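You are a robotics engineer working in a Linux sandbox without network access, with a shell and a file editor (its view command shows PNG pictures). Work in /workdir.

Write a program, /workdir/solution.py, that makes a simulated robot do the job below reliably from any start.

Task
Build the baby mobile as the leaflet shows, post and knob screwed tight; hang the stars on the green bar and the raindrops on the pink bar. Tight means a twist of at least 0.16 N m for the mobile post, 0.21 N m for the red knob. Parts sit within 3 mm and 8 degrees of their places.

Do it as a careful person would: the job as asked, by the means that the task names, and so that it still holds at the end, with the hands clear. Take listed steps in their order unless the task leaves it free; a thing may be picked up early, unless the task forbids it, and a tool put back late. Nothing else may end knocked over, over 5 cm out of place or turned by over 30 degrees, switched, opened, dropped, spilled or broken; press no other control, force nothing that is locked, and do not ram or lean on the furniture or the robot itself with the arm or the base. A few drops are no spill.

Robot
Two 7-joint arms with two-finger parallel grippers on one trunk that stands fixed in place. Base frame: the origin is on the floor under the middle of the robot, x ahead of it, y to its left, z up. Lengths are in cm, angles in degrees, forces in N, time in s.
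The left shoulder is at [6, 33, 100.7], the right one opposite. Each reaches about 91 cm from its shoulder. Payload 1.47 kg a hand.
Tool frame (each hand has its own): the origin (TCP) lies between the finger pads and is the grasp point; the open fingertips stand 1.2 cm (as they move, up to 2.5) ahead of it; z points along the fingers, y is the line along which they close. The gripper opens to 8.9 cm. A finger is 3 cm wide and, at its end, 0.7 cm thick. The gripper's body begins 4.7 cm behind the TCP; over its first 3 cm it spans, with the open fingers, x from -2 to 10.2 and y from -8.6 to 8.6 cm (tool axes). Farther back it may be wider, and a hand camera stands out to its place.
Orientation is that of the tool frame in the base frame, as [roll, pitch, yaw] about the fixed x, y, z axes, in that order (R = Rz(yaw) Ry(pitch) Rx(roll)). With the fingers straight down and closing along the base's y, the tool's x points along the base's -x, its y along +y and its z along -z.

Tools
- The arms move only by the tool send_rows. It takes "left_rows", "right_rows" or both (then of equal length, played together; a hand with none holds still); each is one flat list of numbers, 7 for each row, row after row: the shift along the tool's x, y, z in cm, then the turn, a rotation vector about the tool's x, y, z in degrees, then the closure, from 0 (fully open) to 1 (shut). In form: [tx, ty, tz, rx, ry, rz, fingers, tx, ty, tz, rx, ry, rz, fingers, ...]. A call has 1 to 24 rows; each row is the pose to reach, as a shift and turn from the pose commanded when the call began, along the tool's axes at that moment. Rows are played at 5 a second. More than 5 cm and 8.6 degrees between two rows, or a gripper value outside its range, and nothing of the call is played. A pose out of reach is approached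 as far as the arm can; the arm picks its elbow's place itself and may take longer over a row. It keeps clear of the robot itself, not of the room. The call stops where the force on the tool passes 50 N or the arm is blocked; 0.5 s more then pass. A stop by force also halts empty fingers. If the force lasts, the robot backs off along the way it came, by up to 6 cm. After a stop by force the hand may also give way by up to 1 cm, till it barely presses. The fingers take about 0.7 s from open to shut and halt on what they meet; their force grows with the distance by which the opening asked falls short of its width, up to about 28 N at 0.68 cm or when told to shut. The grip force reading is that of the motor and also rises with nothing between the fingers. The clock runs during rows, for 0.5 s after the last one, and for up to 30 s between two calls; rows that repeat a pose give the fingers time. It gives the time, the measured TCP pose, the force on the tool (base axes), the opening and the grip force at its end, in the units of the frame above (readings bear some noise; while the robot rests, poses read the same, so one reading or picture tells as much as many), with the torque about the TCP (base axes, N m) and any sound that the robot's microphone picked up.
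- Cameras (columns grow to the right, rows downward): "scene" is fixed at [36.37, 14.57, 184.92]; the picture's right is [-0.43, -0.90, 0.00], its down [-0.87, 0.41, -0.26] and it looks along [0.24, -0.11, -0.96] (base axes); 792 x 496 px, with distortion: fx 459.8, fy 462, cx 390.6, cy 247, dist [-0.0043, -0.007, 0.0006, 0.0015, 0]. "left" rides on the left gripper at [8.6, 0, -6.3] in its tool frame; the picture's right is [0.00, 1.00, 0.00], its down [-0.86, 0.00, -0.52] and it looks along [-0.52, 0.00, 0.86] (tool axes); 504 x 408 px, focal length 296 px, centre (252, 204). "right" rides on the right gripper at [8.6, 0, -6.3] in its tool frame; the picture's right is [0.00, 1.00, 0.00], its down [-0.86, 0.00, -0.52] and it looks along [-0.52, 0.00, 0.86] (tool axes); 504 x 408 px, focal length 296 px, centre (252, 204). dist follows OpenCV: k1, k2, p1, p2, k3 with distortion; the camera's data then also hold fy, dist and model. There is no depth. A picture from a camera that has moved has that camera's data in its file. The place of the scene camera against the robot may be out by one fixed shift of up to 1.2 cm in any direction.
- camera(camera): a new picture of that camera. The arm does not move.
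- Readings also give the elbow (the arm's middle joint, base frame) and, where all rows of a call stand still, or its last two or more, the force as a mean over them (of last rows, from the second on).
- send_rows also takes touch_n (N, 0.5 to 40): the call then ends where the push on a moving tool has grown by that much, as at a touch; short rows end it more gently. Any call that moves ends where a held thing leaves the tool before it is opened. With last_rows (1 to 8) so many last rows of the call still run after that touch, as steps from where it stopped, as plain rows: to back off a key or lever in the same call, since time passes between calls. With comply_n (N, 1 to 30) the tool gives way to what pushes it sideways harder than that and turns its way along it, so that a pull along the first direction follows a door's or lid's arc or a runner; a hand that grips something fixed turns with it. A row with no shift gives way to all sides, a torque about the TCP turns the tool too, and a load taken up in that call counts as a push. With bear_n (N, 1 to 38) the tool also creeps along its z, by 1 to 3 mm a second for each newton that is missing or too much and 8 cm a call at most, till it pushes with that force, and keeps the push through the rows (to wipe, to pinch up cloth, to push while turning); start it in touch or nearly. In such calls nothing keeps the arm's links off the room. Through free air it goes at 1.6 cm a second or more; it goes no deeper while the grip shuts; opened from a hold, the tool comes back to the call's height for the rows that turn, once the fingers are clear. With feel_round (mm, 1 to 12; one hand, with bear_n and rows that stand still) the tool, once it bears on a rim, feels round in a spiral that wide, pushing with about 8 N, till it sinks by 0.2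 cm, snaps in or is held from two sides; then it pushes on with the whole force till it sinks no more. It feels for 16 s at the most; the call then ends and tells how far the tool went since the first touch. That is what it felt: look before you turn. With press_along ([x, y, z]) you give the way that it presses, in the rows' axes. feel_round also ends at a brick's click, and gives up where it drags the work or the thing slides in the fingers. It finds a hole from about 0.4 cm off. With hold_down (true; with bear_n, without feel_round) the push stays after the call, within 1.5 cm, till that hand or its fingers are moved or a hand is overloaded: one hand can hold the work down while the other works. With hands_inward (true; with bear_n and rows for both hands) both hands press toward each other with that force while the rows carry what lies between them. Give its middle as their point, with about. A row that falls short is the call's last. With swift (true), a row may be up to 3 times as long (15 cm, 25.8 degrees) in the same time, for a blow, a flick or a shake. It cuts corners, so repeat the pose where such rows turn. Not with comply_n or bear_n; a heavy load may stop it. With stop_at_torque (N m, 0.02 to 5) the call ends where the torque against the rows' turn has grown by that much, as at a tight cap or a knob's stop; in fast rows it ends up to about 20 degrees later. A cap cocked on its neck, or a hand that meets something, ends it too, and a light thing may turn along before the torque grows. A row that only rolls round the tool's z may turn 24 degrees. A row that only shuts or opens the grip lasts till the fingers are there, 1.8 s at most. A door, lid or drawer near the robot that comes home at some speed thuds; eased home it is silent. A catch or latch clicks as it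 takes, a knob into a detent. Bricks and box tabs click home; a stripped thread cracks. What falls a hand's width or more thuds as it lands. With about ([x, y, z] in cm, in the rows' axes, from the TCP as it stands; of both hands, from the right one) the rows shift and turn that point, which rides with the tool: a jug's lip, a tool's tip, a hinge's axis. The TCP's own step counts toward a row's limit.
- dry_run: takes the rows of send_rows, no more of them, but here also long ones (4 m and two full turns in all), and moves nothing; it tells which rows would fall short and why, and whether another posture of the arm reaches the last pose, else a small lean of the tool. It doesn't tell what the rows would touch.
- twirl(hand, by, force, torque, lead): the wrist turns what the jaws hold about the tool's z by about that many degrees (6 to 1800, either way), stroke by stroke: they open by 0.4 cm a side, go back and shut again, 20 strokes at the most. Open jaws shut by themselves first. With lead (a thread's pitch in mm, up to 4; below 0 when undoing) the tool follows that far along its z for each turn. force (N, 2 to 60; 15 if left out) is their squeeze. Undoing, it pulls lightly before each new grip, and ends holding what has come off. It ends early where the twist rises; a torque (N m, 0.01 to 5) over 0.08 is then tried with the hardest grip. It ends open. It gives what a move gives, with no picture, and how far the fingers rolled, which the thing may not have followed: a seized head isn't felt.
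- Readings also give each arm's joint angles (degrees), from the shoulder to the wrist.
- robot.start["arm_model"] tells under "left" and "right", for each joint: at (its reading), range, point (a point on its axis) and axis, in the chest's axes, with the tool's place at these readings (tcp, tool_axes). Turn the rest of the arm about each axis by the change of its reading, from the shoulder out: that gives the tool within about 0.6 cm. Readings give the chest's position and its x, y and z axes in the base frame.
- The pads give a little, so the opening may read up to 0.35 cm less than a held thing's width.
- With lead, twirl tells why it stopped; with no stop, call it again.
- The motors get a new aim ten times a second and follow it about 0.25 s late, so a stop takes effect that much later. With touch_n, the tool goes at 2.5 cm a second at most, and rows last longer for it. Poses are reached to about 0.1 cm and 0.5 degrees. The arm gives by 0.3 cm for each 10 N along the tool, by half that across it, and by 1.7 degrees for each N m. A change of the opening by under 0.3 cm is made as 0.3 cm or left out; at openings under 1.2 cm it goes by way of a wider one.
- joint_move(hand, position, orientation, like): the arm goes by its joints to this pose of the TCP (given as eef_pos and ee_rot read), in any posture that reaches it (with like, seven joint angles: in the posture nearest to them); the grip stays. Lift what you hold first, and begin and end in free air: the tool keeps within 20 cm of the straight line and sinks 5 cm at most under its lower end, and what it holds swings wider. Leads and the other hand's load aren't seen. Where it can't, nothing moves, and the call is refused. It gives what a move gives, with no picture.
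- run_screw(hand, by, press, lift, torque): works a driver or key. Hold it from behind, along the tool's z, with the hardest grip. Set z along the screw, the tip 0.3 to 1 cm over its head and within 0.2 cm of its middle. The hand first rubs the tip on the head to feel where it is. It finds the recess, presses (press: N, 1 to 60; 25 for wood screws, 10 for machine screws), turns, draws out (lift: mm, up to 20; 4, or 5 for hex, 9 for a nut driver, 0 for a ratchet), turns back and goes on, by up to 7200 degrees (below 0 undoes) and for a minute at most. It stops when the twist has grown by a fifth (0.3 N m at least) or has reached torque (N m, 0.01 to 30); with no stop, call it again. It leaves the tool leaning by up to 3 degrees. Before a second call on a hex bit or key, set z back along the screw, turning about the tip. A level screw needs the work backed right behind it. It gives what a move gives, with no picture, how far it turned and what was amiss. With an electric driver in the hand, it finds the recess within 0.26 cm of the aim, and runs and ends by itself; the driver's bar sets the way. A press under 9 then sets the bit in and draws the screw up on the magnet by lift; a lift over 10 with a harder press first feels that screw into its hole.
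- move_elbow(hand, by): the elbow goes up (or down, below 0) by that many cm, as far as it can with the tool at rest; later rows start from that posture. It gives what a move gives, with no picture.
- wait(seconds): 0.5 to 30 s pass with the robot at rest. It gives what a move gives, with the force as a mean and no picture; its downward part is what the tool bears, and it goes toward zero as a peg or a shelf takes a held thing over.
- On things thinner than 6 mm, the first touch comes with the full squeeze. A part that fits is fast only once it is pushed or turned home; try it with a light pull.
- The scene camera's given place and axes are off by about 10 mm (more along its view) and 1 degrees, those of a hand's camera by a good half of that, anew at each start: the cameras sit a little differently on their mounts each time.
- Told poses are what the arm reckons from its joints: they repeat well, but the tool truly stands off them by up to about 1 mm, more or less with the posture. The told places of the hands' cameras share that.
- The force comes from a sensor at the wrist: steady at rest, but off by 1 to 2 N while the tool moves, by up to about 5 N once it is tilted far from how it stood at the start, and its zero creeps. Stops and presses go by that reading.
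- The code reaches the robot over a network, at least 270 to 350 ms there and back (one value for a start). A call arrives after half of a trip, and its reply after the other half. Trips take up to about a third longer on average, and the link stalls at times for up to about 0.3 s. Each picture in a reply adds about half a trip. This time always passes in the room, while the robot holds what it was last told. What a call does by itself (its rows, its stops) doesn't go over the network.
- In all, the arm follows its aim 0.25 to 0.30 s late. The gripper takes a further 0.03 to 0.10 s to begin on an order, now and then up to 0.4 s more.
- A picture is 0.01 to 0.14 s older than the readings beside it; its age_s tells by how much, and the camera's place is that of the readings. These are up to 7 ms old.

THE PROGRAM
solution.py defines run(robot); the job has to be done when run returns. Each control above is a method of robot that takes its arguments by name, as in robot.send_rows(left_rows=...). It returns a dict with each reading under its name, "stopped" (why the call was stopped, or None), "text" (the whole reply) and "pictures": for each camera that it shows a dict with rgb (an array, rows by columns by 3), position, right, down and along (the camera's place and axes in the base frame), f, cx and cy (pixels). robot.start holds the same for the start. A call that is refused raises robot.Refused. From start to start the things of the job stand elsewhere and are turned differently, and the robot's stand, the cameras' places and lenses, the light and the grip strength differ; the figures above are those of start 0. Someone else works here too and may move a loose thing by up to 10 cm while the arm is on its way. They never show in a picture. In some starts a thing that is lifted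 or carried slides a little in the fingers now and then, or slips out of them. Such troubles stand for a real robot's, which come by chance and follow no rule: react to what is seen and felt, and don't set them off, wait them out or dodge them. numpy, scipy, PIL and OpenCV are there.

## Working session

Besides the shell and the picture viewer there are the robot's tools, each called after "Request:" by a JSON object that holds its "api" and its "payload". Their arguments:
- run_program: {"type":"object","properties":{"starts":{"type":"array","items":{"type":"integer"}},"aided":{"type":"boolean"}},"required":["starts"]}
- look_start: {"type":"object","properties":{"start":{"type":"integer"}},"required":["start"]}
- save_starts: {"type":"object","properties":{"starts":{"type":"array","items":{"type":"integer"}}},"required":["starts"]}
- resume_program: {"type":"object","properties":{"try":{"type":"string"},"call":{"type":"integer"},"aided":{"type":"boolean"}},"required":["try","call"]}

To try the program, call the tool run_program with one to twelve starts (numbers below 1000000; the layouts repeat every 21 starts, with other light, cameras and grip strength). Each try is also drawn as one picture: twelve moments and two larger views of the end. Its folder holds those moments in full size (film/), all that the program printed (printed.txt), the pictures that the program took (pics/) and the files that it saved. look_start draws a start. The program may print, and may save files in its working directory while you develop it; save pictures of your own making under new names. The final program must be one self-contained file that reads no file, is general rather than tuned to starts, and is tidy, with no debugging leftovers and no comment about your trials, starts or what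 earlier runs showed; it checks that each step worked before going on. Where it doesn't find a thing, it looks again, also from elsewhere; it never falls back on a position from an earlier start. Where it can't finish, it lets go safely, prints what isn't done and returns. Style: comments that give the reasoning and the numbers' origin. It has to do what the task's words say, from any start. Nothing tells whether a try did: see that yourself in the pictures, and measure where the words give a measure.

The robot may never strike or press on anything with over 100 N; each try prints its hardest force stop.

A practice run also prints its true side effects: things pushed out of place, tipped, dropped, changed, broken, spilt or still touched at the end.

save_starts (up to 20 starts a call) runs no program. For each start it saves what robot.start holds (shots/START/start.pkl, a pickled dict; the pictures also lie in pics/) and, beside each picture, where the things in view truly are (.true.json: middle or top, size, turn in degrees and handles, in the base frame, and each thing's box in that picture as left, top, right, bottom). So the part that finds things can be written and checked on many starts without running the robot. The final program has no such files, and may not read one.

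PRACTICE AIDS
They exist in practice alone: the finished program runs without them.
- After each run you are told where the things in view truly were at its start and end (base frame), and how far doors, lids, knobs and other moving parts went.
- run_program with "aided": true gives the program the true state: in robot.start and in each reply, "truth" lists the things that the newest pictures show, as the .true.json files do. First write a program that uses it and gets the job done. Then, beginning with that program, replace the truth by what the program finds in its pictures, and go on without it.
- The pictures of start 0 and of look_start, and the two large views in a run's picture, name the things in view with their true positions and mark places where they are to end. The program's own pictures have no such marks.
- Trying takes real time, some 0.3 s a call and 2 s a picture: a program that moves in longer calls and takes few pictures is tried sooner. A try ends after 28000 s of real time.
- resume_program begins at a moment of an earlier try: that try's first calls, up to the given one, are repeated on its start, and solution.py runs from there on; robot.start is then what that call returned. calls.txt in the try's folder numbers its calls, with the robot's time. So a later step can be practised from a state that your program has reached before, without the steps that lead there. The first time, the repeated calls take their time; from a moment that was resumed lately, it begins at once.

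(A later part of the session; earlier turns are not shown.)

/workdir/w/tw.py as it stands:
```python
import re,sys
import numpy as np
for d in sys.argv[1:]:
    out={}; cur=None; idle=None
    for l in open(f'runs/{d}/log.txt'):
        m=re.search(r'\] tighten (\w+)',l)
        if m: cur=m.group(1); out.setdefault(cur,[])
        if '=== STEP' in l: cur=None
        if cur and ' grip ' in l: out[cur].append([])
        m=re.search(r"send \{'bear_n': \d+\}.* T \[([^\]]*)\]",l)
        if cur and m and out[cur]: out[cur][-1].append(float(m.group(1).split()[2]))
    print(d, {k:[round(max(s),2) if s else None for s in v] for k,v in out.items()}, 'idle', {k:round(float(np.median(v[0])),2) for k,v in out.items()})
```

Request:
{"api": "run_program", "payload": {"starts": [170,150,151,152,153,154,155,156,157,158,159,160], "aided": false}}

```text
start 170: the program ran to its end; ended at 2778 s after 1345 calls; force stops 1, the hardest at 50 N; side effects: none; picture: runs/043_start170/film.png
truly, at the start (base frame, cm): mobile foot middle [67.9, -6.7, 75.9], turned -178.0 degrees; mobile drum middle [85.4, 18.3, 75.5], turned -22.0 degrees; green cross bar middle [64.1, 29.7, 74.8], turned 94.0 degrees; pink cross bar middle [70.2, 21.0, 74.8], turned -90.0 degrees; wooden star middle [68.1, -22.3, 74.8], turned -84.0 degrees; wooden star middle [81.6, -32.7, 74.8], turned -98.0 degrees; wooden raindrop middle [68.1, -32.7, 74.8], turned -95.0 degrees; wooden raindrop middle [80.6, -22.5, 74.8], turned -81.0 degrees; mobile post middle [60.9, 7.8, 75.2], turned 138.0 degrees; red knob middle [74.9, 31.2, 75.4], turned 174.0 degrees
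truly, at the end (base frame, cm): mobile foot middle [67.1, 21.1, 75.9], turned 116.0 degrees; mobile drum middle [67.0, 21.1, 94.9], turned -91.0 degrees; green cross bar middle [67.0, 21.1, 97.2], turned 170.0 degrees; pink cross bar middle [67.0, 21.1, 97.2], turned -101.0 degrees; wooden star middle [75.2, 12.2, 74.8], turned -48.0 degrees; wooden star middle [77.7, 19.2, 93.9], turned 80.0 degrees; wooden raindrop middle [68.1, -32.7, 74.8], turned -95.0 degrees; wooden raindrop middle [80.6, -22.5, 74.8], turned -81.0 degrees; mobile post middle [67.1, 21.1, 87.8], turned 126.0 degrees; red knob middle [67.1, 21.1, 99.4], turned -138.0 degrees

start 150: the program ran to its end; ended at 1761 s after 945 calls; force stops 0; side effects: none; picture: runs/043_start150/film.png
truly, at the start (base frame, cm): mobile foot middle [62.2, -7.1, 75.9], turned -156.0 degrees; mobile drum middle [85.5, 25.6, 75.5], turned 71.0 degrees; green cross bar middle [53.8, 23.6, 74.8], turned 78.0 degrees; pink cross bar middle [73.7, 33.9, 74.8], turned -95.0 degrees; wooden star middle [58.8, -22.9, 74.8], turned -70.0 degrees; wooden star middle [70.3, -30.0, 74.8], turned -90.0 degrees; wooden raindrop middle [70.7, -38.9, 74.8], turned -75.0 degrees; wooden raindrop middle [71.8, -21.7, 74.8], turned -87.0 degrees; mobile post middle [87.1, -0.1, 75.6], turned 26.0 degrees; red knob middle [69.4, 7.5, 75.4], turned 142.0 degrees
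truly, at the end (base frame, cm): mobile foot middle [56.9, -3.1, 75.9], turned 55.0 degrees; mobile drum middle [56.9, -3.1, 94.9], turned -60.0 degrees; green cross bar middle [56.8, -3.1, 97.2], turned -159.0 degrees; pink cross bar middle [56.9, -3.1, 97.2], turned -70.0 degrees; wooden star middle [46.2, -7.1, 93.9], turned -69.0 degrees; wooden star middle [67.4, 1.1, 93.9], turned 111.0 degrees; wooden raindrop middle [52.8, 7.7, 93.4], turned -159.0 degrees; wooden raindrop middle [60.9, -13.7, 93.4], turned 20.0 degrees; mobile post middle [56.9, -3.1, 87.8], turned 7.0 degrees; red knob middle [56.9, -3.1, 99.4], turned 49.0 degrees
solution.py:2377: UserWarning: Gimbal lock detected. Setting third angle to zero since it is not possible to uniquely determine all angles.
  if after: after(self, r, *a, **k)

start 151: the program ran to its end; ended at 1682 s after 956 calls; force stops 0; side effects: none; picture: runs/043_start151/film.png
truly, at the start (base frame, cm): mobile foot middle [63.3, -7.3, 75.9], turned 106.0 degrees; mobile drum middle [80.1, 20.3, 75.5], turned -78.0 degrees; green cross bar middle [59.3, 19.0, 74.8], turned -89.0 degrees; pink cross bar middle [65.2, 21.0, 74.8], turned -90.0 degrees; wooden star middle [62.3, -23.3, 74.8], turned -89.0 degrees; wooden star middle [80.3, -36.8, 74.8], turned -77.0 degrees; wooden raindrop middle [67.1, -34.6, 74.8], turned -115.0 degrees; wooden raindrop middle [75.9, -21.6, 74.8], turned -106.0 degrees; mobile post middle [71.7, 15.6, 75.6], turned -102.0 degrees; red knob middle [79.2, 0.3, 75.4], turned 50.0 degrees
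truly, at the end (base frame, cm): mobile foot middle [61.6, 5.0, 75.9], turned -5.0 degrees; mobile drum middle [61.6, 4.9, 94.9], turned 170.0 degrees; green cross bar middle [61.6, 5.0, 97.2], turned -177.0 degrees; pink cross bar middle [61.6, 5.0, 97.2], turned -87.0 degrees; wooden star middle [50.5, 4.4, 93.9], turned -88.0 degrees; wooden star middle [73.0, 5.7, 93.9], turned 92.0 degrees; wooden raindrop middle [60.8, 16.3, 93.4], turned -177.0 degrees; wooden raindrop middle [62.3, -6.4, 93.4], turned 3.0 degrees; mobile post middle [61.6, 5.0, 87.8], turned 66.0 degrees; red knob middle [61.6, 5.0, 99.4], turned 94.0 degrees

start 152: the program ran to its end; ended at 2762 s after 1413 calls; force stops 0; side effects: none; picture: runs/043_start152/film.png
truly, at the start (base frame, cm): mobile foot middle [60.7, 3.0, 75.9], turned 74.0 degrees; mobile drum middle [71.7, 32.6, 75.5], turned 161.0 degrees; green cross bar middle [52.6, 33.3, 74.8], turned -97.0 degrees; pink cross bar middle [61.0, 34.5, 74.8], turned 92.0 degrees; wooden star middle [57.2, -13.1, 74.8], turned -53.0 degrees; wooden star middle [72.9, -24.7, 74.8], turned -109.0 degrees; wooden raindrop middle [58.8, -25.7, 74.8], turned -63.0 degrees; wooden raindrop middle [70.0, -12.2, 74.8], turned -97.0 degrees; mobile post middle [89.7, 19.5, 75.6], turned -74.0 degrees; red knob middle [74.4, 22.5, 75.4], turned -139.0 degrees
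truly, at the end (base frame, cm): mobile foot middle [60.9, 2.1, 75.9], turned -78.0 degrees; mobile drum middle [60.9, 2.1, 94.9], turned -28.0 degrees; green cross bar middle [60.9, 2.1, 97.2], turned 18.0 degrees; pink cross bar middle [60.9, 2.1, 97.2], turned -74.0 degrees; wooden star middle [71.8, 5.8, 93.9], turned 108.0 degrees; wooden star middle [50.0, -1.3, 93.9], turned -72.0 degrees; wooden raindrop middle [57.7, 13.2, 93.4], turned -164.0 degrees; wooden raindrop middle [64.2, -8.8, 93.4], turned 17.0 degrees; mobile post middle [60.9, 2.1, 87.8], turned 18.0 degrees; red knob middle [60.9, 2.1, 99.4], turned -17.0 degrees

start 153: the program ran to its end; ended at 1697 s after 894 calls; force stops 0; side effects: none; picture: runs/043_start153/film.png
truly, at the start (base frame, cm): mobile foot middle [69.2, -2.8, 75.9], turned -11.0 degrees; mobile drum middle [77.5, 31.0, 75.5], turned -174.0 degrees; green cross bar middle [57.5, 37.3, 74.8], turned 49.0 degrees; pink cross bar middle [87.5, 12.8, 74.8], turned -78.0 degrees; wooden star middle [56.7, -17.2, 74.8], turned -74.0 degrees; wooden star middle [76.2, -25.4, 74.8], turned -86.0 degrees; wooden raindrop middle [63.5, -34.1, 74.8], turned -87.0 degrees; wooden raindrop middle [73.5, -16.3, 74.8], turned -89.0 degrees; mobile post middle [67.8, 17.8, 75.6], turned 153.0 degrees; red knob middle [54.7, 0.1, 75.4], turned -149.0 degrees
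truly, at the end (base frame, cm): mobile foot middle [62.3, 8.7, 75.9], turned 147.0 degrees; mobile drum middle [62.3, 8.8, 94.9], turned -58.0 degrees; green cross bar middle [62.3, 8.8, 97.2], turned 172.0 degrees; pink cross bar middle [62.3, 8.8, 97.2], turned 81.0 degrees; wooden star middle [73.6, 7.2, 93.9], turned 82.0 degrees; wooden star middle [51.0, 10.3, 93.9], turned -98.0 degrees; wooden raindrop middle [63.9, 19.9, 93.4], turned 171.0 degrees; wooden raindrop middle [60.7, -2.3, 93.4], turned -9.0 degrees; mobile post middle [62.3, 8.7, 87.8], turned -55.0 degrees; red knob middle [62.3, 8.7, 99.4], turned -159.0 degrees

start 154: the program ran to its end; ended at 1783 s after 1046 calls; force stops 0; side effects: none; picture: runs/043_start154/film.png
truly, at the start (base frame, cm): mobile foot middle [70.6, -4.0, 75.9], turned 3.0 degrees; mobile drum middle [75.5, 23.2, 75.5], turned 100.0 degrees; green cross bar middle [51.4, 25.6, 74.8], turned -86.0 degrees; pink cross bar middle [59.0, 33.6, 74.8], turned 101.0 degrees; wooden star middle [57.0, -23.5, 74.8], turned -117.0 degrees; wooden star middle [72.1, -30.8, 74.8], turned -84.0 degrees; wooden raindrop middle [54.9, -36.4, 74.8], turned -97.0 degrees; wooden raindrop middle [71.8, -19.9, 74.8], turned -88.0 degrees; mobile post middle [56.0, -1.0, 75.6], turned -69.0 degrees; red knob middle [68.1, 19.7, 75.4], turned -138.0 degrees
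truly, at the end (base frame, cm): mobile foot middle [64.2, 10.8, 75.9], turned -121.0 degrees; mobile drum middle [64.1, 10.8, 94.9], turned -50.0 degrees; green cross bar middle [64.2, 10.7, 97.2], turned -176.0 degrees; pink cross bar middle [64.1, 10.7, 97.2], turned 93.0 degrees; wooden star middle [75.5, 11.5, 93.9], turned 94.0 degrees; wooden star middle [52.7, 10.1, 94.0], turned -86.0 degrees; wooden raindrop middle [63.5, 21.7, 93.4], turned -176.0 degrees; wooden raindrop middle [64.8, -0.5, 93.4], turned 3.0 degrees; mobile post middle [64.2, 10.8, 87.8], turned -152.0 degrees; red knob middle [64.2, 10.8, 99.4], turned 99.0 degrees

start 155: the program ran to its end; ended at 1755 s after 952 calls; force stops 0; side effects: none; picture: runs/043_start155/film.png
truly, at the start (base frame, cm): mobile foot middle [60.7, -15.6, 75.9], turned -160.0 degrees; mobile drum middle [64.7, 1.3, 75.5], turned -19.0 degrees; green cross bar middle [54.2, 10.4, 74.8], turned -101.0 degrees; pink cross bar middle [79.9, 10.4, 74.8], turned 95.0 degrees; wooden star middle [57.6, -34.0, 74.8], turned -72.0 degrees; wooden star middle [74.8, -47.0, 74.8], turned -85.0 degrees; wooden raindrop middle [56.1, -43.6, 74.8], turned -76.0 degrees; wooden raindrop middle [78.5, -35.0, 74.8], turned -105.0 degrees; mobile post middle [87.4, -16.3, 75.6], turned -163.0 degrees; red knob middle [62.0, 9.7, 75.4], turned 134.0 degrees
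truly, at the end (base frame, cm): mobile foot middle [56.2, -2.9, 75.9], turned 38.0 degrees; mobile drum middle [56.3, -2.8, 94.9], turned -179.0 degrees; green cross bar middle [56.3, -2.8, 97.2], turned -165.0 degrees; pink cross bar middle [56.3, -2.8, 97.2], turned -75.0 degrees; wooden star middle [45.5, -5.7, 93.9], turned -75.0 degrees; wooden star middle [67.2, 0.2, 93.9], turned 105.0 degrees; wooden raindrop middle [53.4, 8.1, 93.4], turned -165.0 degrees; wooden raindrop middle [59.2, -13.8, 93.4], turned 15.0 degrees; mobile post middle [56.2, -2.9, 87.8], turned -178.0 degrees; red knob middle [56.2, -2.9, 99.4], turned 37.0 degrees

start 156: the program ran to its end; ended at 1716 s after 959 calls; force stops 0; side effects: none; picture: runs/043_start156/film.png
truly, at the start (base frame, cm): mobile foot middle [62.3, 3.4, 75.9], turned 175.0 degrees; mobile drum middle [77.3, 31.8, 75.5], turned -176.0 degrees; green cross bar middle [55.1, 37.7, 74.8], turned 93.0 degrees; pink cross bar middle [60.2, 31.0, 74.8], turned -90.0 degrees; wooden star middle [58.5, -11.5, 74.8], turned -67.0 degrees; wooden star middle [76.2, -23.3, 74.8], turned -127.0 degrees; wooden raindrop middle [60.8, -22.8, 74.8], turned -74.0 degrees; wooden raindrop middle [77.9, -9.1, 74.8], turned -83.0 degrees; mobile post middle [73.6, 21.3, 75.6], turned 0.0 degrees; red knob middle [84.1, -0.2, 75.4], turned 27.0 degrees
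truly, at the end (base frame, cm): mobile foot middle [61.3, 4.4, 75.9], turned 28.0 degrees; mobile drum middle [61.3, 4.4, 94.9], turned 27.0 degrees; green cross bar middle [61.3, 4.4, 97.2], turned -3.0 degrees; pink cross bar middle [61.3, 4.4, 97.2], turned -94.0 degrees; wooden star middle [72.4, 3.8, 93.9], turned 87.0 degrees; wooden star middle [49.9, 5.2, 93.9], turned -93.0 degrees; wooden raindrop middle [62.1, 15.7, 93.4], turned 176.0 degrees; wooden raindrop middle [60.5, -7.0, 93.4], turned -4.0 degrees; mobile post middle [61.3, 4.4, 87.8], turned 26.0 degrees; red knob middle [61.3, 4.4, 99.4], turned -120.0 degrees

start 157: the program ran to its end; ended at 1427 s after 791 calls; force stops 0; side effects: none; picture: runs/043_start157/film.png
truly, at the start (base frame, cm): mobile foot middle [56.0, 33.2, 75.9], turned -139.0 degrees; mobile drum middle [49.1, 50.2, 75.5], turned 175.0 degrees; green cross bar middle [32.3, 43.7, 74.8], turned -44.0 degrees; pink cross bar middle [31.0, 52.5, 74.8], turned -44.0 degrees; wooden star middle [59.7, 18.1, 74.8], turned -49.0 degrees; wooden star middle [82.2, 18.2, 74.8], turned -19.0 degrees; wooden raindrop middle [70.2, 8.2, 74.8], turned -48.0 degrees; wooden raindrop middle [76.6, 30.5, 74.8], turned -44.0 degrees; mobile post middle [63.1, 58.4, 75.6], turned -7.0 degrees; red knob middle [37.4, 59.1, 75.4], turned -72.0 degrees
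truly, at the end (base frame, cm): mobile foot middle [56.2, 33.7, 75.9], turned -118.0 degrees; mobile drum middle [56.2, 33.7, 94.9], turned 164.0 degrees; green cross bar middle [56.3, 33.7, 97.2], turned -167.0 degrees; pink cross bar middle [56.3, 33.7, 97.2], turned -78.0 degrees; wooden star middle [67.2, 36.1, 93.9], turned 102.0 degrees; wooden star middle [45.3, 31.1, 93.9], turned -77.0 degrees; wooden raindrop middle [54.0, 44.9, 93.4], turned -168.0 degrees; wooden raindrop middle [58.6, 22.6, 93.4], turned 12.0 degrees; mobile post middle [56.2, 33.7, 87.8], turned 29.0 degrees; red knob middle [56.2, 33.7, 99.4], turned 17.0 degrees

start 158: the program ran to its end; ended at 1761 s after 957 calls; force stops 0; side effects: none; picture: runs/043_start158/film.png
truly, at the start (base frame, cm): mobile foot middle [65.9, -6.5, 75.9], turned -28.0 degrees; mobile drum middle [68.2, 24.9, 75.5], turned 176.0 degrees; green cross bar middle [52.6, 15.8, 74.8], turned 90.0 degrees; pink cross bar middle [60.2, 25.9, 74.8], turned -95.0 degrees; wooden star middle [59.2, -22.4, 74.8], turned -105.0 degrees; wooden star middle [73.5, -32.4, 74.8], turned -111.0 degrees; wooden raindrop middle [59.5, -34.6, 74.8], turned -108.0 degrees; wooden raindrop middle [73.3, -23.0, 74.8], turned -94.0 degrees; mobile post middle [88.0, 1.3, 75.6], turned -79.0 degrees; red knob middle [79.3, 15.0, 75.4], turned -119.0 degrees
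truly, at the end (base frame, cm): mobile foot middle [56.9, -2.2, 75.9], turned 121.0 degrees; mobile drum middle [56.8, -2.3, 94.9], turned -67.0 degrees; green cross bar middle [56.8, -2.3, 97.2], turned -154.0 degrees; pink cross bar middle [56.9, -2.3, 97.2], turned 116.0 degrees; wooden star middle [46.5, -7.3, 93.9], turned -64.0 degrees; wooden star middle [67.0, 2.8, 93.9], turned 116.0 degrees; wooden raindrop middle [61.8, -12.5, 93.4], turned 26.0 degrees; wooden raindrop middle [52.0, 7.8, 93.4], turned -154.0 degrees; mobile post middle [56.9, -2.2, 87.8], turned 80.0 degrees; red knob middle [56.9, -2.2, 99.4], turned 176.0 degrees
solution.py:2377: UserWarning: Gimbal lock detected. Setting third angle to zero since it is not possible to uniquely determine all angles.
  if after: after(self, r, *a, **k)

start 159: the program ran to its end; ended at 1645 s after 929 calls; force stops 0; side effects: none; picture: runs/043_start159/film.png
truly, at the start (base frame, cm): mobile foot middle [79.6, 1.6, 75.9], turned 10.0 degrees; mobile drum middle [72.9, 25.8, 75.5], turned -157.0 degrees; green cross bar middle [59.0, 26.0, 74.8], turned -90.0 degrees; pink cross bar middle [65.2, 26.0, 74.8], turned -90.0 degrees; wooden star middle [63.1, -17.3, 74.8], turned -84.0 degrees; wooden star middle [76.6, -27.7, 74.8], turned -98.0 degrees; wooden raindrop middle [63.1, -27.7, 74.8], turned -95.0 degrees; wooden raindrop middle [75.6, -17.5, 74.8], turned -81.0 degrees; mobile post middle [56.4, 7.0, 75.6], turned -73.0 degrees; red knob middle [71.5, 35.5, 75.4], turned -136.0 degrees
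truly, at the end (base frame, cm): mobile foot middle [64.5, 14.2, 75.9], turned -114.0 degrees; mobile drum middle [64.5, 14.2, 94.9], turned 48.0 degrees; green cross bar middle [64.5, 14.2, 97.2], turned 178.0 degrees; pink cross bar middle [64.4, 14.2, 97.2], turned -93.0 degrees; wooden star middle [53.5, 14.7, 93.9], turned -92.0 degrees; wooden star middle [75.8, 13.8, 93.9], turned 88.0 degrees; wooden raindrop middle [65.1, 25.6, 93.4], turned 177.0 degrees; wooden raindrop middle [63.9, 2.9, 93.4], turned -3.0 degrees; mobile post middle [64.5, 14.2, 87.8], turned 41.0 degrees; red knob middle [64.5, 14.2, 99.4], turned 178.0 degrees

start 160: the program ran to its end; ended at 1912 s after 1018 calls; force stops 0; side effects: none; picture: runs/043_start160/film.png
truly, at the start (base frame, cm): mobile foot middle [63.3, -14.4, 75.9], turned 73.0 degrees; mobile drum middle [72.0, 17.5, 75.5], turned -160.0 degrees; green cross bar middle [53.6, 12.9, 74.8], turned -85.0 degrees; pink cross bar middle [62.9, 12.1, 74.8], turned -83.0 degrees; wooden star middle [58.5, -31.9, 74.8], turned -60.0 degrees; wooden star middle [71.6, -42.5, 74.8], turned -115.0 degrees; wooden raindrop middle [57.0, -47.5, 74.8], turned -100.0 degrees; wooden raindrop middle [71.9, -30.3, 74.8], turned -111.0 degrees; mobile post middle [86.9, -13.7, 75.6], turned -153.0 degrees; red knob middle [82.7, -1.8, 75.4], turned -42.0 degrees
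truly, at the end (base frame, cm): mobile foot middle [55.9, -2.1, 75.9], turned -53.0 degrees; mobile drum middle [55.9, -2.1, 94.9], turned 33.0 degrees; green cross bar middle [56.0, -2.1, 97.2], turned -164.0 degrees; pink cross bar middle [56.0, -2.1, 97.2], turned 106.0 degrees; wooden star middle [45.0, -5.3, 93.9], turned -74.0 degrees; wooden star middle [66.9, 1.2, 93.9], turned 106.0 degrees; wooden raindrop middle [52.9, 8.9, 93.4], turned -164.0 degrees; wooden raindrop middle [59.1, -13.0, 93.4], turned 16.0 degrees; mobile post middle [55.9, -2.1, 87.8], turned -129.0 degrees; red knob middle [55.9, -2.1, 99.4], turned 29.0 degrees
```

```bash
cd /workdir && for s in 170 150 151 152 153 154 155 156 157 158 159 160; do echo "== $s"; f=runs/043_start$s/log.txt; grep -E "TROUBLE|SOUND|REFUSED|Not done|Traceback|END" $f | cut -c1-220; done; python w/tw.py $(cd runs; ls -d 043_*)
```

```text
== 170
[502 878s] TROUBLE the green bar slipped out of the fingers < send < play < line < take < fetch < stack
[845 1446s]    SOUND ['heard: thud']
[845 1446s] TROUBLE the right arm did not arrive: stopped in row 3 (right hand): the held thing left the tool; the commanded pose is now the measured one < play < travel < go < bring < hang
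[923 1598s] TROUBLE the star is out of reach < free < move_aside < clear_away < prepare < hang
[1109 2060s] TROUBLE the star is not where it was < sight < push < free < move_aside < clear_away < prepare < hang
[1158 2169s] TROUBLE the star is out of reach < free < move_aside < clear_away < prepare < hang
[1159 2184s] TROUBLE the star is out of reach < free < move_aside < clear_away < prepare < hang
[1159 2184s] TROUBLE the star is out of reach < free < move_aside < clear_away < prepare < hang
[1278 2507s] TROUBLE the star is out of reach < free < move_aside < clear_away < prepare < hang
[1279 2521s] TROUBLE the star is out of reach < free < move_aside < clear_away < prepare < hang
[1279 2521s] TROUBLE the star is out of reach < free < move_aside < clear_away < prepare < hang
[1300 2588s] TROUBLE the star is out of reach < free < move_aside < clear_away < prepare < hang
[1301 2603s] TROUBLE the star is out of reach < free < move_aside < clear_away < prepare < hang
[1301 2603s] TROUBLE the star is out of reach < free < move_aside < clear_away < prepare < hang
[1320 2671s] TROUBLE the star is out of reach < free < move_aside < clear_away < prepare < hang
[1321 2687s] TROUBLE the star is out of reach < free < move_aside < clear_away < prepare < hang
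[1321 2687s] TROUBLE the star is out of reach < free < move_aside < clear_away < prepare < hang
[1342 2757s] TROUBLE the star is out of reach < free < move_aside < clear_away < prepare < hang
Not done: hanging the second star, hanging the first raindrop, hanging the second raindrop, the last check.
[1345 2778s] END cpu 503
== 150
[945 1760s] END cpu 205
== 151
[956 1682s] END cpu 183
== 152
[383 746s] TROUBLE the left fingers met something < approach < take < fetch < stack
[463 888s]    SOUND ['heard: thud']
[463 888s] TROUBLE the knob slipped out of the fingers < send < play < travel < go < bring < start_thread < screw
[600 1174s] TROUBLE the knob cannot be taken as planned < take < move_aside < fetch < start_thread < screw
[675 1330s] TROUBLE the knob cannot be taken as planned < take < fetch < start_thread < screw
[726 1434s] TROUBLE the knob cannot be taken as planned < take < fetch < start_thread < screw
[781 1551s] TROUBLE the knob cannot be taken as planned < take < move_aside < fetch < start_thread < screw
[831 1672s] TROUBLE the knob cannot be taken as planned < take < move_aside < fetch < start_thread < screw
[835 1682s] TROUBLE the knob cannot be taken as planned < take < fetch < start_thread < screw
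[839 1695s] TROUBLE the knob cannot be taken as planned < take < move_aside < fetch < start_thread < screw
[1413 2761s] END cpu 429
== 153
[652 1192s]    SOUND ['heard: thud']
[652 1192s] TROUBLE the star slipped out of the fingers < send < feel < hang
[796 1488s]    SOUND ['heard: thud']
[799 1491s] TROUBLE the raindrop slipped out of the fingers < send < play < travel < go < bring < hang
[894 1696s] END cpu 214
== 154
[271 492s] TROUBLE the post catches on the post < lower < start_thread < screw
[1046 1783s] END cpu 185
== 155
[652 1207s] TROUBLE the fingers did not get the star < take < fetch < hang
[952 1754s] END cpu 195
== 156
[405 754s]    SOUND ['heard: thud']
[405 754s] TROUBLE the knob slipped out of the fingers < send < play < travel < go < bring < start_thread < screw
[959 1716s] END cpu 207
== 157
[791 1426s] END cpu 179
== 158
[356 688s] TROUBLE the fingers did not get the green bar < take < fetch < stack
[957 1760s] END cpu 190
== 159
[117 261s] TROUBLE the fingers did not get the foot < take < slide_foot < place_foot
[929 1644s] END cpu 194
== 160
[70 177s] TROUBLE the green bar slipped out of the fingers < send < play < line < take < move_aside < clear_away < place_foot
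[967 1815s] TROUBLE the raindrop slipped out of the fingers < send < play < line < take < fetch < hang
[1018 1911s] END cpu 206
043_start150 {'post': [0.03, 0.03, 0.03, 0.03, 0.22, 0.22, 0.24], 'knob': [0.03, 0.03, 0.02, 0.03, 0.03, 0.03, 0.03, 0.28, 0.28]} idle {'post': 0.03, 'knob': 0.03}
043_start151 {'post': [0.04, 0.05, 0.04, 0.03, 0.24], 'knob': [0.04, 0.03, 0.04, 0.04, 0.03, 0.03, 0.04, 0.28, 0.28, 0.28]} idle {'post': 0.04, 'knob': 0.04}
043_start152 {'post': [0.05, 0.04, 0.04, 0.05, 0.24], 'knob': [0.02, 0.02, 0.01, 0.02, 0.01, 0.02, 0.01, 0.27]} idle {'post': 0.04, 'knob': 0.01}
043_start153 {'post': [0.04, 0.04, 0.04, 0.03, 0.25], 'knob': [0.02, 0.03, 0.03, 0.02, 0.03, 0.02, 0.03, 0.28]} idle {'post': 0.03, 'knob': 0.02}
043_start154 {'post': [0.05, 0.05, 0.05, 0.06, 0.26], 'knob': [0.05, 0.05, 0.05, 0.05, 0.05, 0.05, 0.05, 0.31]} idle {'post': 0.04, 'knob': 0.05}
043_start155 {'post': [0.05, 0.05, 0.05, 0.04, 0.25], 'knob': [0.05, 0.04, 0.03, 0.04, 0.04, 0.04, 0.04, 0.29]} idle {'post': 0.04, 'knob': 0.04}
043_start156 {'post': [0.05, 0.05, 0.04, 0.05, 0.26], 'knob': [0.04, 0.03, 0.03, 0.04, 0.03, 0.02, 0.03, 0.28, 0.33]} idle {'post': 0.04, 'knob': 0.03}
043_start157 {'post': [0.05, 0.04, 0.03, 0.04, 0.26], 'knob': [0.04, 0.03, 0.04, 0.03, 0.04, 0.03, 0.04, 0.28]} idle {'post': 0.04, 'knob': 0.02}
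043_start158 {'post': [0.04, 0.04, 0.04, 0.04, 0.23, 0.25], 'knob': [0.04, 0.02, 0.03, 0.02, 0.02, 0.02, 0.03, 0.29]} idle {'post': 0.04, 'knob': 0.03}
043_start159 {'post': [0.05, 0.04, 0.04, 0.04, 0.26], 'knob': [0.03, 0.02, 0.02, 0.02, 0.03, 0.03, 0.03, 0.29]} idle {'post': 0.04, 'knob': 0.03}
043_start160 {'post': [0.05, 0.05, 0.04, 0.06, 0.24], 'knob': [0.04, 0.04, 0.05, 0.03, 0.05, 0.05, 0.05, 0.3]} idle {'post': 0.04, 'knob': 0.04}
043_start170 {'post': [0.04, 0.03, 0.04, 0.04, 0.23, 0.21, 0.25], 'knob': [0.02, 0.02, 0.01, 0.01, 0.02, 0.02, 0.02, 0.27, 0.27]} idle {'post': 0.03, 'knob': 0.01}
```

View /workdir/runs/043_start170/film.png

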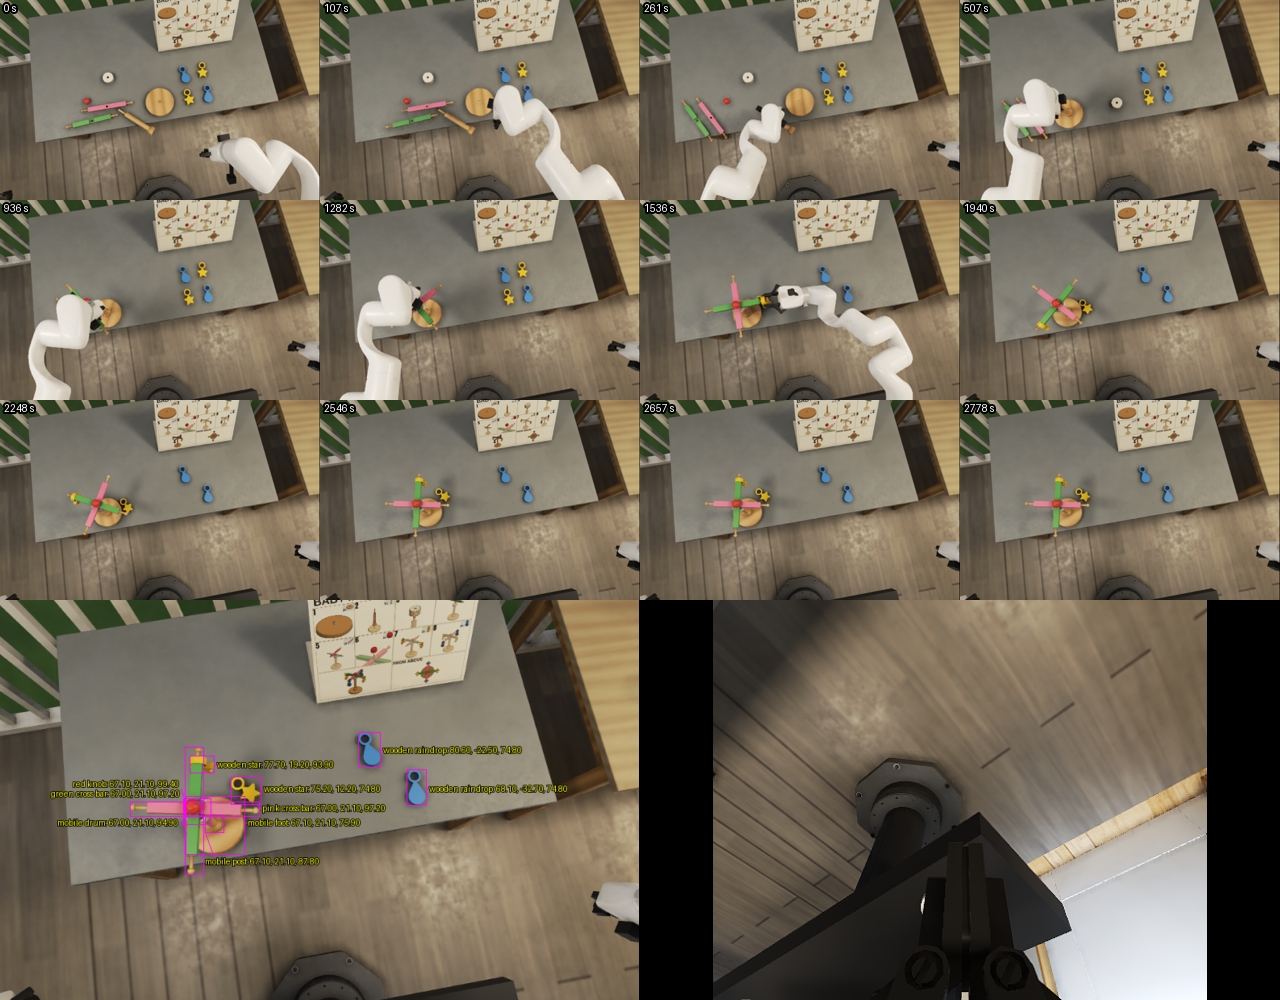

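```bash
cd /workdir && grep -n "50 N\|passed\|blocked" runs/043_start170/log.txt runs/043_start170/calls.txt | head; W=200 w/L 043_start170 830 1160 | grep -v "mobile \[" | cut -c1-200
```

```text
runs/043_start170/log.txt:445:[1063 1926s]    TEXT send_rows ['stops so far: 1, the hardest at 50 N']
runs/043_start170/log.txt:447:[1064 1927s]    TEXT send_rows ['stops so far: 1, the hardest at 50 N']
runs/043_start170/log.txt:448:[1065 1928s]    TEXT send_rows ['stops so far: 1, the hardest at 50 N']
runs/043_start170/log.txt:452:[1066 1937s]    TEXT send_rows ['stops so far: 1, the hardest at 50 N']
runs/043_start170/log.txt:453:[1067 1939s]    TEXT joint_move ['stops so far: 1, the hardest at 50 N']
runs/043_start170/log.txt:454:[1069 1948s]    TEXT send_rows ['stops so far: 1, the hardest at 50 N']
runs/043_start170/log.txt:455:[1070 1949s]    TEXT send_rows ['stops so far: 1, the hardest at 50 N']
runs/043_start170/log.txt:456:[1072 1952s]    TEXT wait ['stops so far: 1, the hardest at 50 N']
runs/043_start170/log.txt:457:[1074 1956s]    TEXT send_rows ['stops so far: 1, the hardest at 50 N']
runs/043_start170/log.txt:458:[1076 1958s]    TEXT wait ['stops so far: 1, the hardest at 50 N']
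[835] grip right True 3.55/3.6 25.6 [70.46 -22.05 76.74] [-179.9 -0.4 5.8] F [-1.2 -0.2 0.]
[840] star 0.86 n 90 [-0.25 0.01 2.1] [-179.8 -0.4 0.] held 
[840] in hand [-0.06 0. 1.97] [180. 0. 0.] first [-0.15 0.01 1.99] [-179.7 -0. -0.1] 
[840] fetched right goal tool [66.81 8.08 97.32] [180. -90. 91.1] in hand [-0.06 0. 1.97] [180. 0. 0.]
[840] bring right 
[845] SOUND [heard: thud]
[845] send {} stopped in row 3 (right hand): the held thing left [70.39 3.53 97.27] [49.8 -89.9 -138.8] F [-0.8 -0.2 -0.5] T [0.15 -0.02 -0.17] h=0.73
[845] TROUBLE the right arm did not arrive: stopped in row 3 (right hand): the held thing left the tool < play < travel < go < bring < hang
[846] === STEP 9 hang 
[846] find star
[855] star 0.85 n 249 [72.92 14.02 74.86] [0.1 0.1 55.] 
[855] choose star [81.92 -32.83 74.78] 0
[855] take right star 
[861] star 0.86 n 180 [83.97 -32.97 74.8] [-0. -0. -7.7] 
[864] star 0.83 n 351 [83.95 -32.99 74.79] [-0.1 -0.1 -8.] 
[870] grip right True 3.55/3.6 25.8 [82.58 -32.75 76.97] [180. -15.1 -8.2] F [-1.1 -0.5 -0.3]
[875] star 0.80 n 117 [0.66 0. 2.51] [-179.3 -17.3 -0.9] held 
[875] in hand [0.78 0. 2.46] [180. -15. 0.] first [0.69 0. 2.45] [-179.7 -14.8 -0.7] 
[875] fetched right goal tool [66.82 7.87 95.81] [0. -75. -88.9] in hand [0.78 0. 2.46] [180. -15. 0.]
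[875] bring right 
[883] star 0.88 n 125 [0.71 0. 2.47] [-179.6 -15. -0.9] held 
[883] in hand [0.78 0. 2.46] [180. -15. 0.] first [0.69 0. 2.45] [-179.7 -14.8 -0.7] 
[896] misfit star [-0.23 -0.04 -0.08] [-0.6 -1.5 0.9] 
[896] === STEP 10 hang 
[896] choose star [71.57 12.09 74.87] None
[896] turn_by_knob 17.77
[916] grip left True 3.18/3.2 26.0 [66.57 21.25 101.43] [179.9 0. -1.9] F [0.1 -0.3 0.4]
[923] foot 0.93 n 547 [66.52 21.3 74.1] [0.1 -0. -106.9] 
[923] clear_away star 
[923] move_aside star 
[923] TROUBLE the star is out of reach < free < move_aside < clear_away < prepare < hang
[924] === STEP 10 hang 
[924] choose star [71.57 12.09 74.87] None
[924] turn_by_knob 89.19
[942] grip left True 3.18/3.2 25.2 [66.49 21.35 101.37] [179.7 -0.4 34.1] F [0. 0.3 0.3]
[949] foot 0.91 n 503 [66.78 20.83 74.1] [0.2 0.3 163.6] 
[949] clear_away star 
[949] move_aside star 
[949] push star right 
[956] star 0.83 n 137 [72.87 13.98 74.78] [0.1 -0.1 55.2] 
[961] send {touch_n: 8} stopped in row 16 (right hand): the force on the t [70.99 10.48 77.65] [-160.3 -39.3 49.5] F [-1. -0.6 -0.1] T [0.17 -0.11 -0.08] 
[963] choose star [68.55 14.38 74.77] None
[963] turn_by_knob 12.79
[983] grip left True 3.11/3.2 26.1 [66.52 21.25 101.49] [179.9 0. -4.5] F [0.7 2. 0.1]
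[990] foot 0.92 n 516 [66.99 21.04 74.06] [0.1 0.2 153.4] 
[990] clear_away star 
[990] find star
[999] star 0.84 n 230 [71.69 13.21 74.85] [0.1 0.1 38.2] 
[999] move_aside star 
[999] push star right 
[1005] star 0.90 n 90 [71.55 13.21 74.8] [-0.1 -0.1 37.] 
[1010] send {touch_n: 8} stopped in row 13 (right hand): the force on the t [70.76 9.57 77.33] [-136.7 4.7 -15.4] F [-1.8 0.1 2.6] T [0.14 -0.1 -0.08] 
[1012] choose star [66.66 12.8 74.8] None
[1012] turn_by_knob 20.27
[1033] grip left True 3.18/3.2 25.2 [66.95 21.24 101.34] [179.9 0.1 -1.1] F [-0.6 0.1 0.2]
[1040] foot 0.88 n 477 [67.26 20.85 74.08] [-0.1 0.1 133.3] 
[1040] clear_away star 
[1040] find star
[1051] star 0.86 n 211 [71.66 12.8 74.85] [0. 0.1 32.7] 
[1051] move_aside star 
[1051] push star right 
[1058] star 0.84 n 168 [71.56 12.69 74.77] [0.1 -0.1 32.6] 
[1063] TEXT send_rows [stops so far: 1, the hardest at 50 N]
[1063] send {touch_n: 8} stopped in row 13 (right hand): the force on the t [69.88 9.48 77.58] [-173.3 -42.5 70.1] F [-1.1 -0.7 0.8] T [0.15 -0.12 -0.09] 
[1064] TEXT send_rows [stops so far: 1, the hardest at 50 N]
[1065] TEXT send_rows [stops so far: 1, the hardest at 50 N]
[1065] choose star [66.59 12.32 74.76] None
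[1065] clear_away star 
[1065] find star
[1066] TEXT send_rows [stops so far: 1, the hardest at 50 N]
[1067] TEXT joint_move [stops so far: 1, the hardest at 50 N]
[1069] TEXT send_rows [stops so far: 1, the hardest at 50 N]
[1070] TEXT send_rows [stops so far: 1, the hardest at 50 N]
[1072] TEXT wait [stops so far: 1, the hardest at 50 N]
[1074] TEXT send_rows [stops so far: 1, the hardest at 50 N]
[1076] TEXT wait [stops so far: 1, the hardest at 50 N]
[1077] star 0.90 n 220 [70.89 12.69 74.81] [-0. 0.2 30.1] 
[1077] move_aside star 
[1077] push star right 
[1078] TEXT send_rows [stops so far: 1, the hardest at 50 N]
[1079] TEXT send_rows [stops so far: 1, the hardest at 50 N]
[1080] TEXT joint_move [stops so far: 1, the hardest at 50 N]
[1081] TEXT send_rows [stops so far: 1, the hardest at 50 N]
[1083] TEXT wait [stops so far: 1, the hardest at 50 N]
[1084] star 0.88 n 83 [70.64 12.68 74.81] [-0.1 -0.1 29.7] 
[1085] TEXT send_rows [stops so far: 1, the hardest at 50 N]
[1086] TEXT send_rows [stops so far: 1, the hardest at 50 N]
[1087] TEXT send_rows [stops so far: 1, the hardest at 50 N]
[1088] TEXT send_rows [stops so far: 1, the hardest at 50 N]
[1089] TEXT send_rows [stops so far: 1, the hardest at 50 N]
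[1089] send {touch_n: 8} stopped in row 11 (right hand): the force on the t [70.93 8.72 77.27] [-137.1 4.8 -15.4] F [-0.7 0.7 2.8] T [0.21 -0.1 -0.1] 
[1090] TEXT send_rows [stops so far: 1, the hardest at 50 N]
[1091] TEXT send_rows [stops so far: 1, the hardest at 50 N]
[1091] choose star [66.21 12.15 74.8] None
[1091] clear_away star 
[1091] find star
[1092] TEXT send_rows [stops so far: 1, the hardest at 50 N]
[1093] TEXT joint_move [stops so far: 1, the hardest at 50 N]
[1095] TEXT send_rows [stops so far: 1, the hardest at 50 N]
[1097] TEXT wait [stops so far: 1, the hardest at 50 N]
[1099] TEXT send_rows [stops so far: 1, the hardest at 50 N]
[1101] TEXT wait [stops so far: 1, the hardest at 50 N]
[1102] star 0.88 n 223 [71.33 12.28 74.83] [0. 0.2 27.] 
[1102] move_aside star 
[1102] push star right 
[1103] TEXT send_rows [stops so far: 1, the hardest at 50 N]
[1104] TEXT send_rows [stops so far: 1, the hardest at 50 N]
[1105] TEXT joint_move [stops so far: 1, the hardest at 50 N]
[1106] TEXT send_rows [stops so far: 1, the hardest at 50 N]
[1107] TEXT send_rows [stops so far: 1, the hardest at 50 N]
[1108] TEXT wait [stops so far: 1, the hardest at 50 N]
[1109] star False sup 0.00 n 0 [71.33 12.28 74.8] [-0. -0. 27.] 
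[1109] TROUBLE the star is not where it was < sight < push < free < move_aside < clear_away < prepare < hang
[1110] TEXT send_rows [stops so far: 1, the hardest at 50 N]
[1111] TEXT send_rows [stops so far: 1, the hardest at 50 N]
[1111] === STEP 10 hang 
[1111] find foot
[1112] TEXT send_rows [stops so far: 1, the hardest at 50 N]
[1113] TEXT joint_move [stops so far: 1, the hardest at 50 N]
[1115] TEXT send_rows [stops so far: 1, the hardest at 50 N]
[1116] TEXT wait [stops so far: 1, the hardest at 50 N]
[1118] TEXT send_rows [stops so far: 1, the hardest at 50 N]
[1119] TEXT send_rows [stops so far: 1, the hardest at 50 N]
[1121] TEXT wait [stops so far: 1, the hardest at 50 N]
[1122] foot 0.79 n 880 [67.15 21.35 74.16] [0. 0. 135.3] 
[1122] find star
[1123] TEXT send_rows [stops so far: 1, the hardest at 50 N]
[1124] TEXT joint_move [stops so far: 1, the hardest at 50 N]
[1126] TEXT send_rows [stops so far: 1, the hardest at 50 N]
[1128] TEXT wait [stops so far: 1, the hardest at 50 N]
[1130] TEXT send_rows [stops so far: 1, the hardest at 50 N]
[1132] TEXT wait [stops so far: 1, the hardest at 50 N]
[1133] star 0.86 n 224 [71.34 12.25 74.84] [0. 0.2 27.1] 
[1133] choose star [69.24 11.18 74.84] None
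[1133] turn_by_knob 78.72
[1134] TEXT send_rows [stops so far: 1, the hardest at 50 N]
[1135] TEXT wait [stops so far: 1, the hardest at 50 N]
[1137] TEXT send_rows [stops so far: 1, the hardest at 50 N]
[1138] TEXT send_rows [stops so far: 1, the hardest at 50 N]
[1139] TEXT send_rows [stops so far: 1, the hardest at 50 N]
[1140] TEXT send_rows [stops so far: 1, the hardest at 50 N]
[1141] TEXT wait [stops so far: 1, the hardest at 50 N]
[1143] TEXT send_rows [stops so far: 1, the hardest at 50 N]
[1144] TEXT send_rows [stops so far: 1, the hardest at 50 N]
[1145] TEXT send_rows [stops so far: 1, the hardest at 50 N]
[1146] TEXT send_rows [stops so far: 1, the hardest at 50 N]
[1147] TEXT send_rows [stops so far: 1, the hardest at 50 N]
[1148] TEXT send_rows [stops so far: 1, the hardest at 50 N]
[1149] TEXT send_rows [stops so far: 1, the hardest at 50 N]
[1150] TEXT send_rows [stops so far: 1, the hardest at 50 N]
[1151] TEXT send_rows [stops so far: 1, the hardest at 50 N]
[1151] grip left True 3.15/3.2 26.3 [67.1 21.38 101.41] [179.6 -0.1 28.5] F [-1.7 1.8 0.4]
[1152] TEXT send_rows [stops so far: 1, the hardest at 50 N]
[1153] TEXT send_rows [stops so far: 1, the hardest at 50 N]
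[1154] TEXT send_rows [stops so far: 1, the hardest at 50 N]
[1155] TEXT send_rows [stops so far: 1, the hardest at 50 N]
[1156] TEXT send_rows [stops so far: 1, the hardest at 50 N]
[1157] TEXT wait [stops so far: 1, the hardest at 50 N]
[1158] foot 0.83 n 417 [67.25 21.07 74.11] [-0.3 -0.1 61.8] 
[1158] clear_away star 
[1158] move_aside star 
[1158] TROUBLE the star is out of reach < free < move_aside < clear_away < prepare < hang
[1159] TEXT send_rows [stops so far: 1, the hardest at 50 N]
[1159] === STEP 10 hang 
[1159] choose star [69.24 11.18 74.84] None
[1159] clear_away star 
[1159] move_aside star 
[1159] TROUBLE the star is out of reach < free < move_aside < clear_away < prepare < hang
[1159] === STEP 10 hang 
[1159] choose star [69.24 11.18 74.84] None
[1159] clear_away star 
[1159] move_aside star 
[1159] TROUBLE the star is out of reach < free < move_aside < clear_away < prepare < hang
[1159] === STEP 10 hang 
[1159] find foot
[1160] TEXT send_rows [stops so far: 1, the hardest at 50 N]
```

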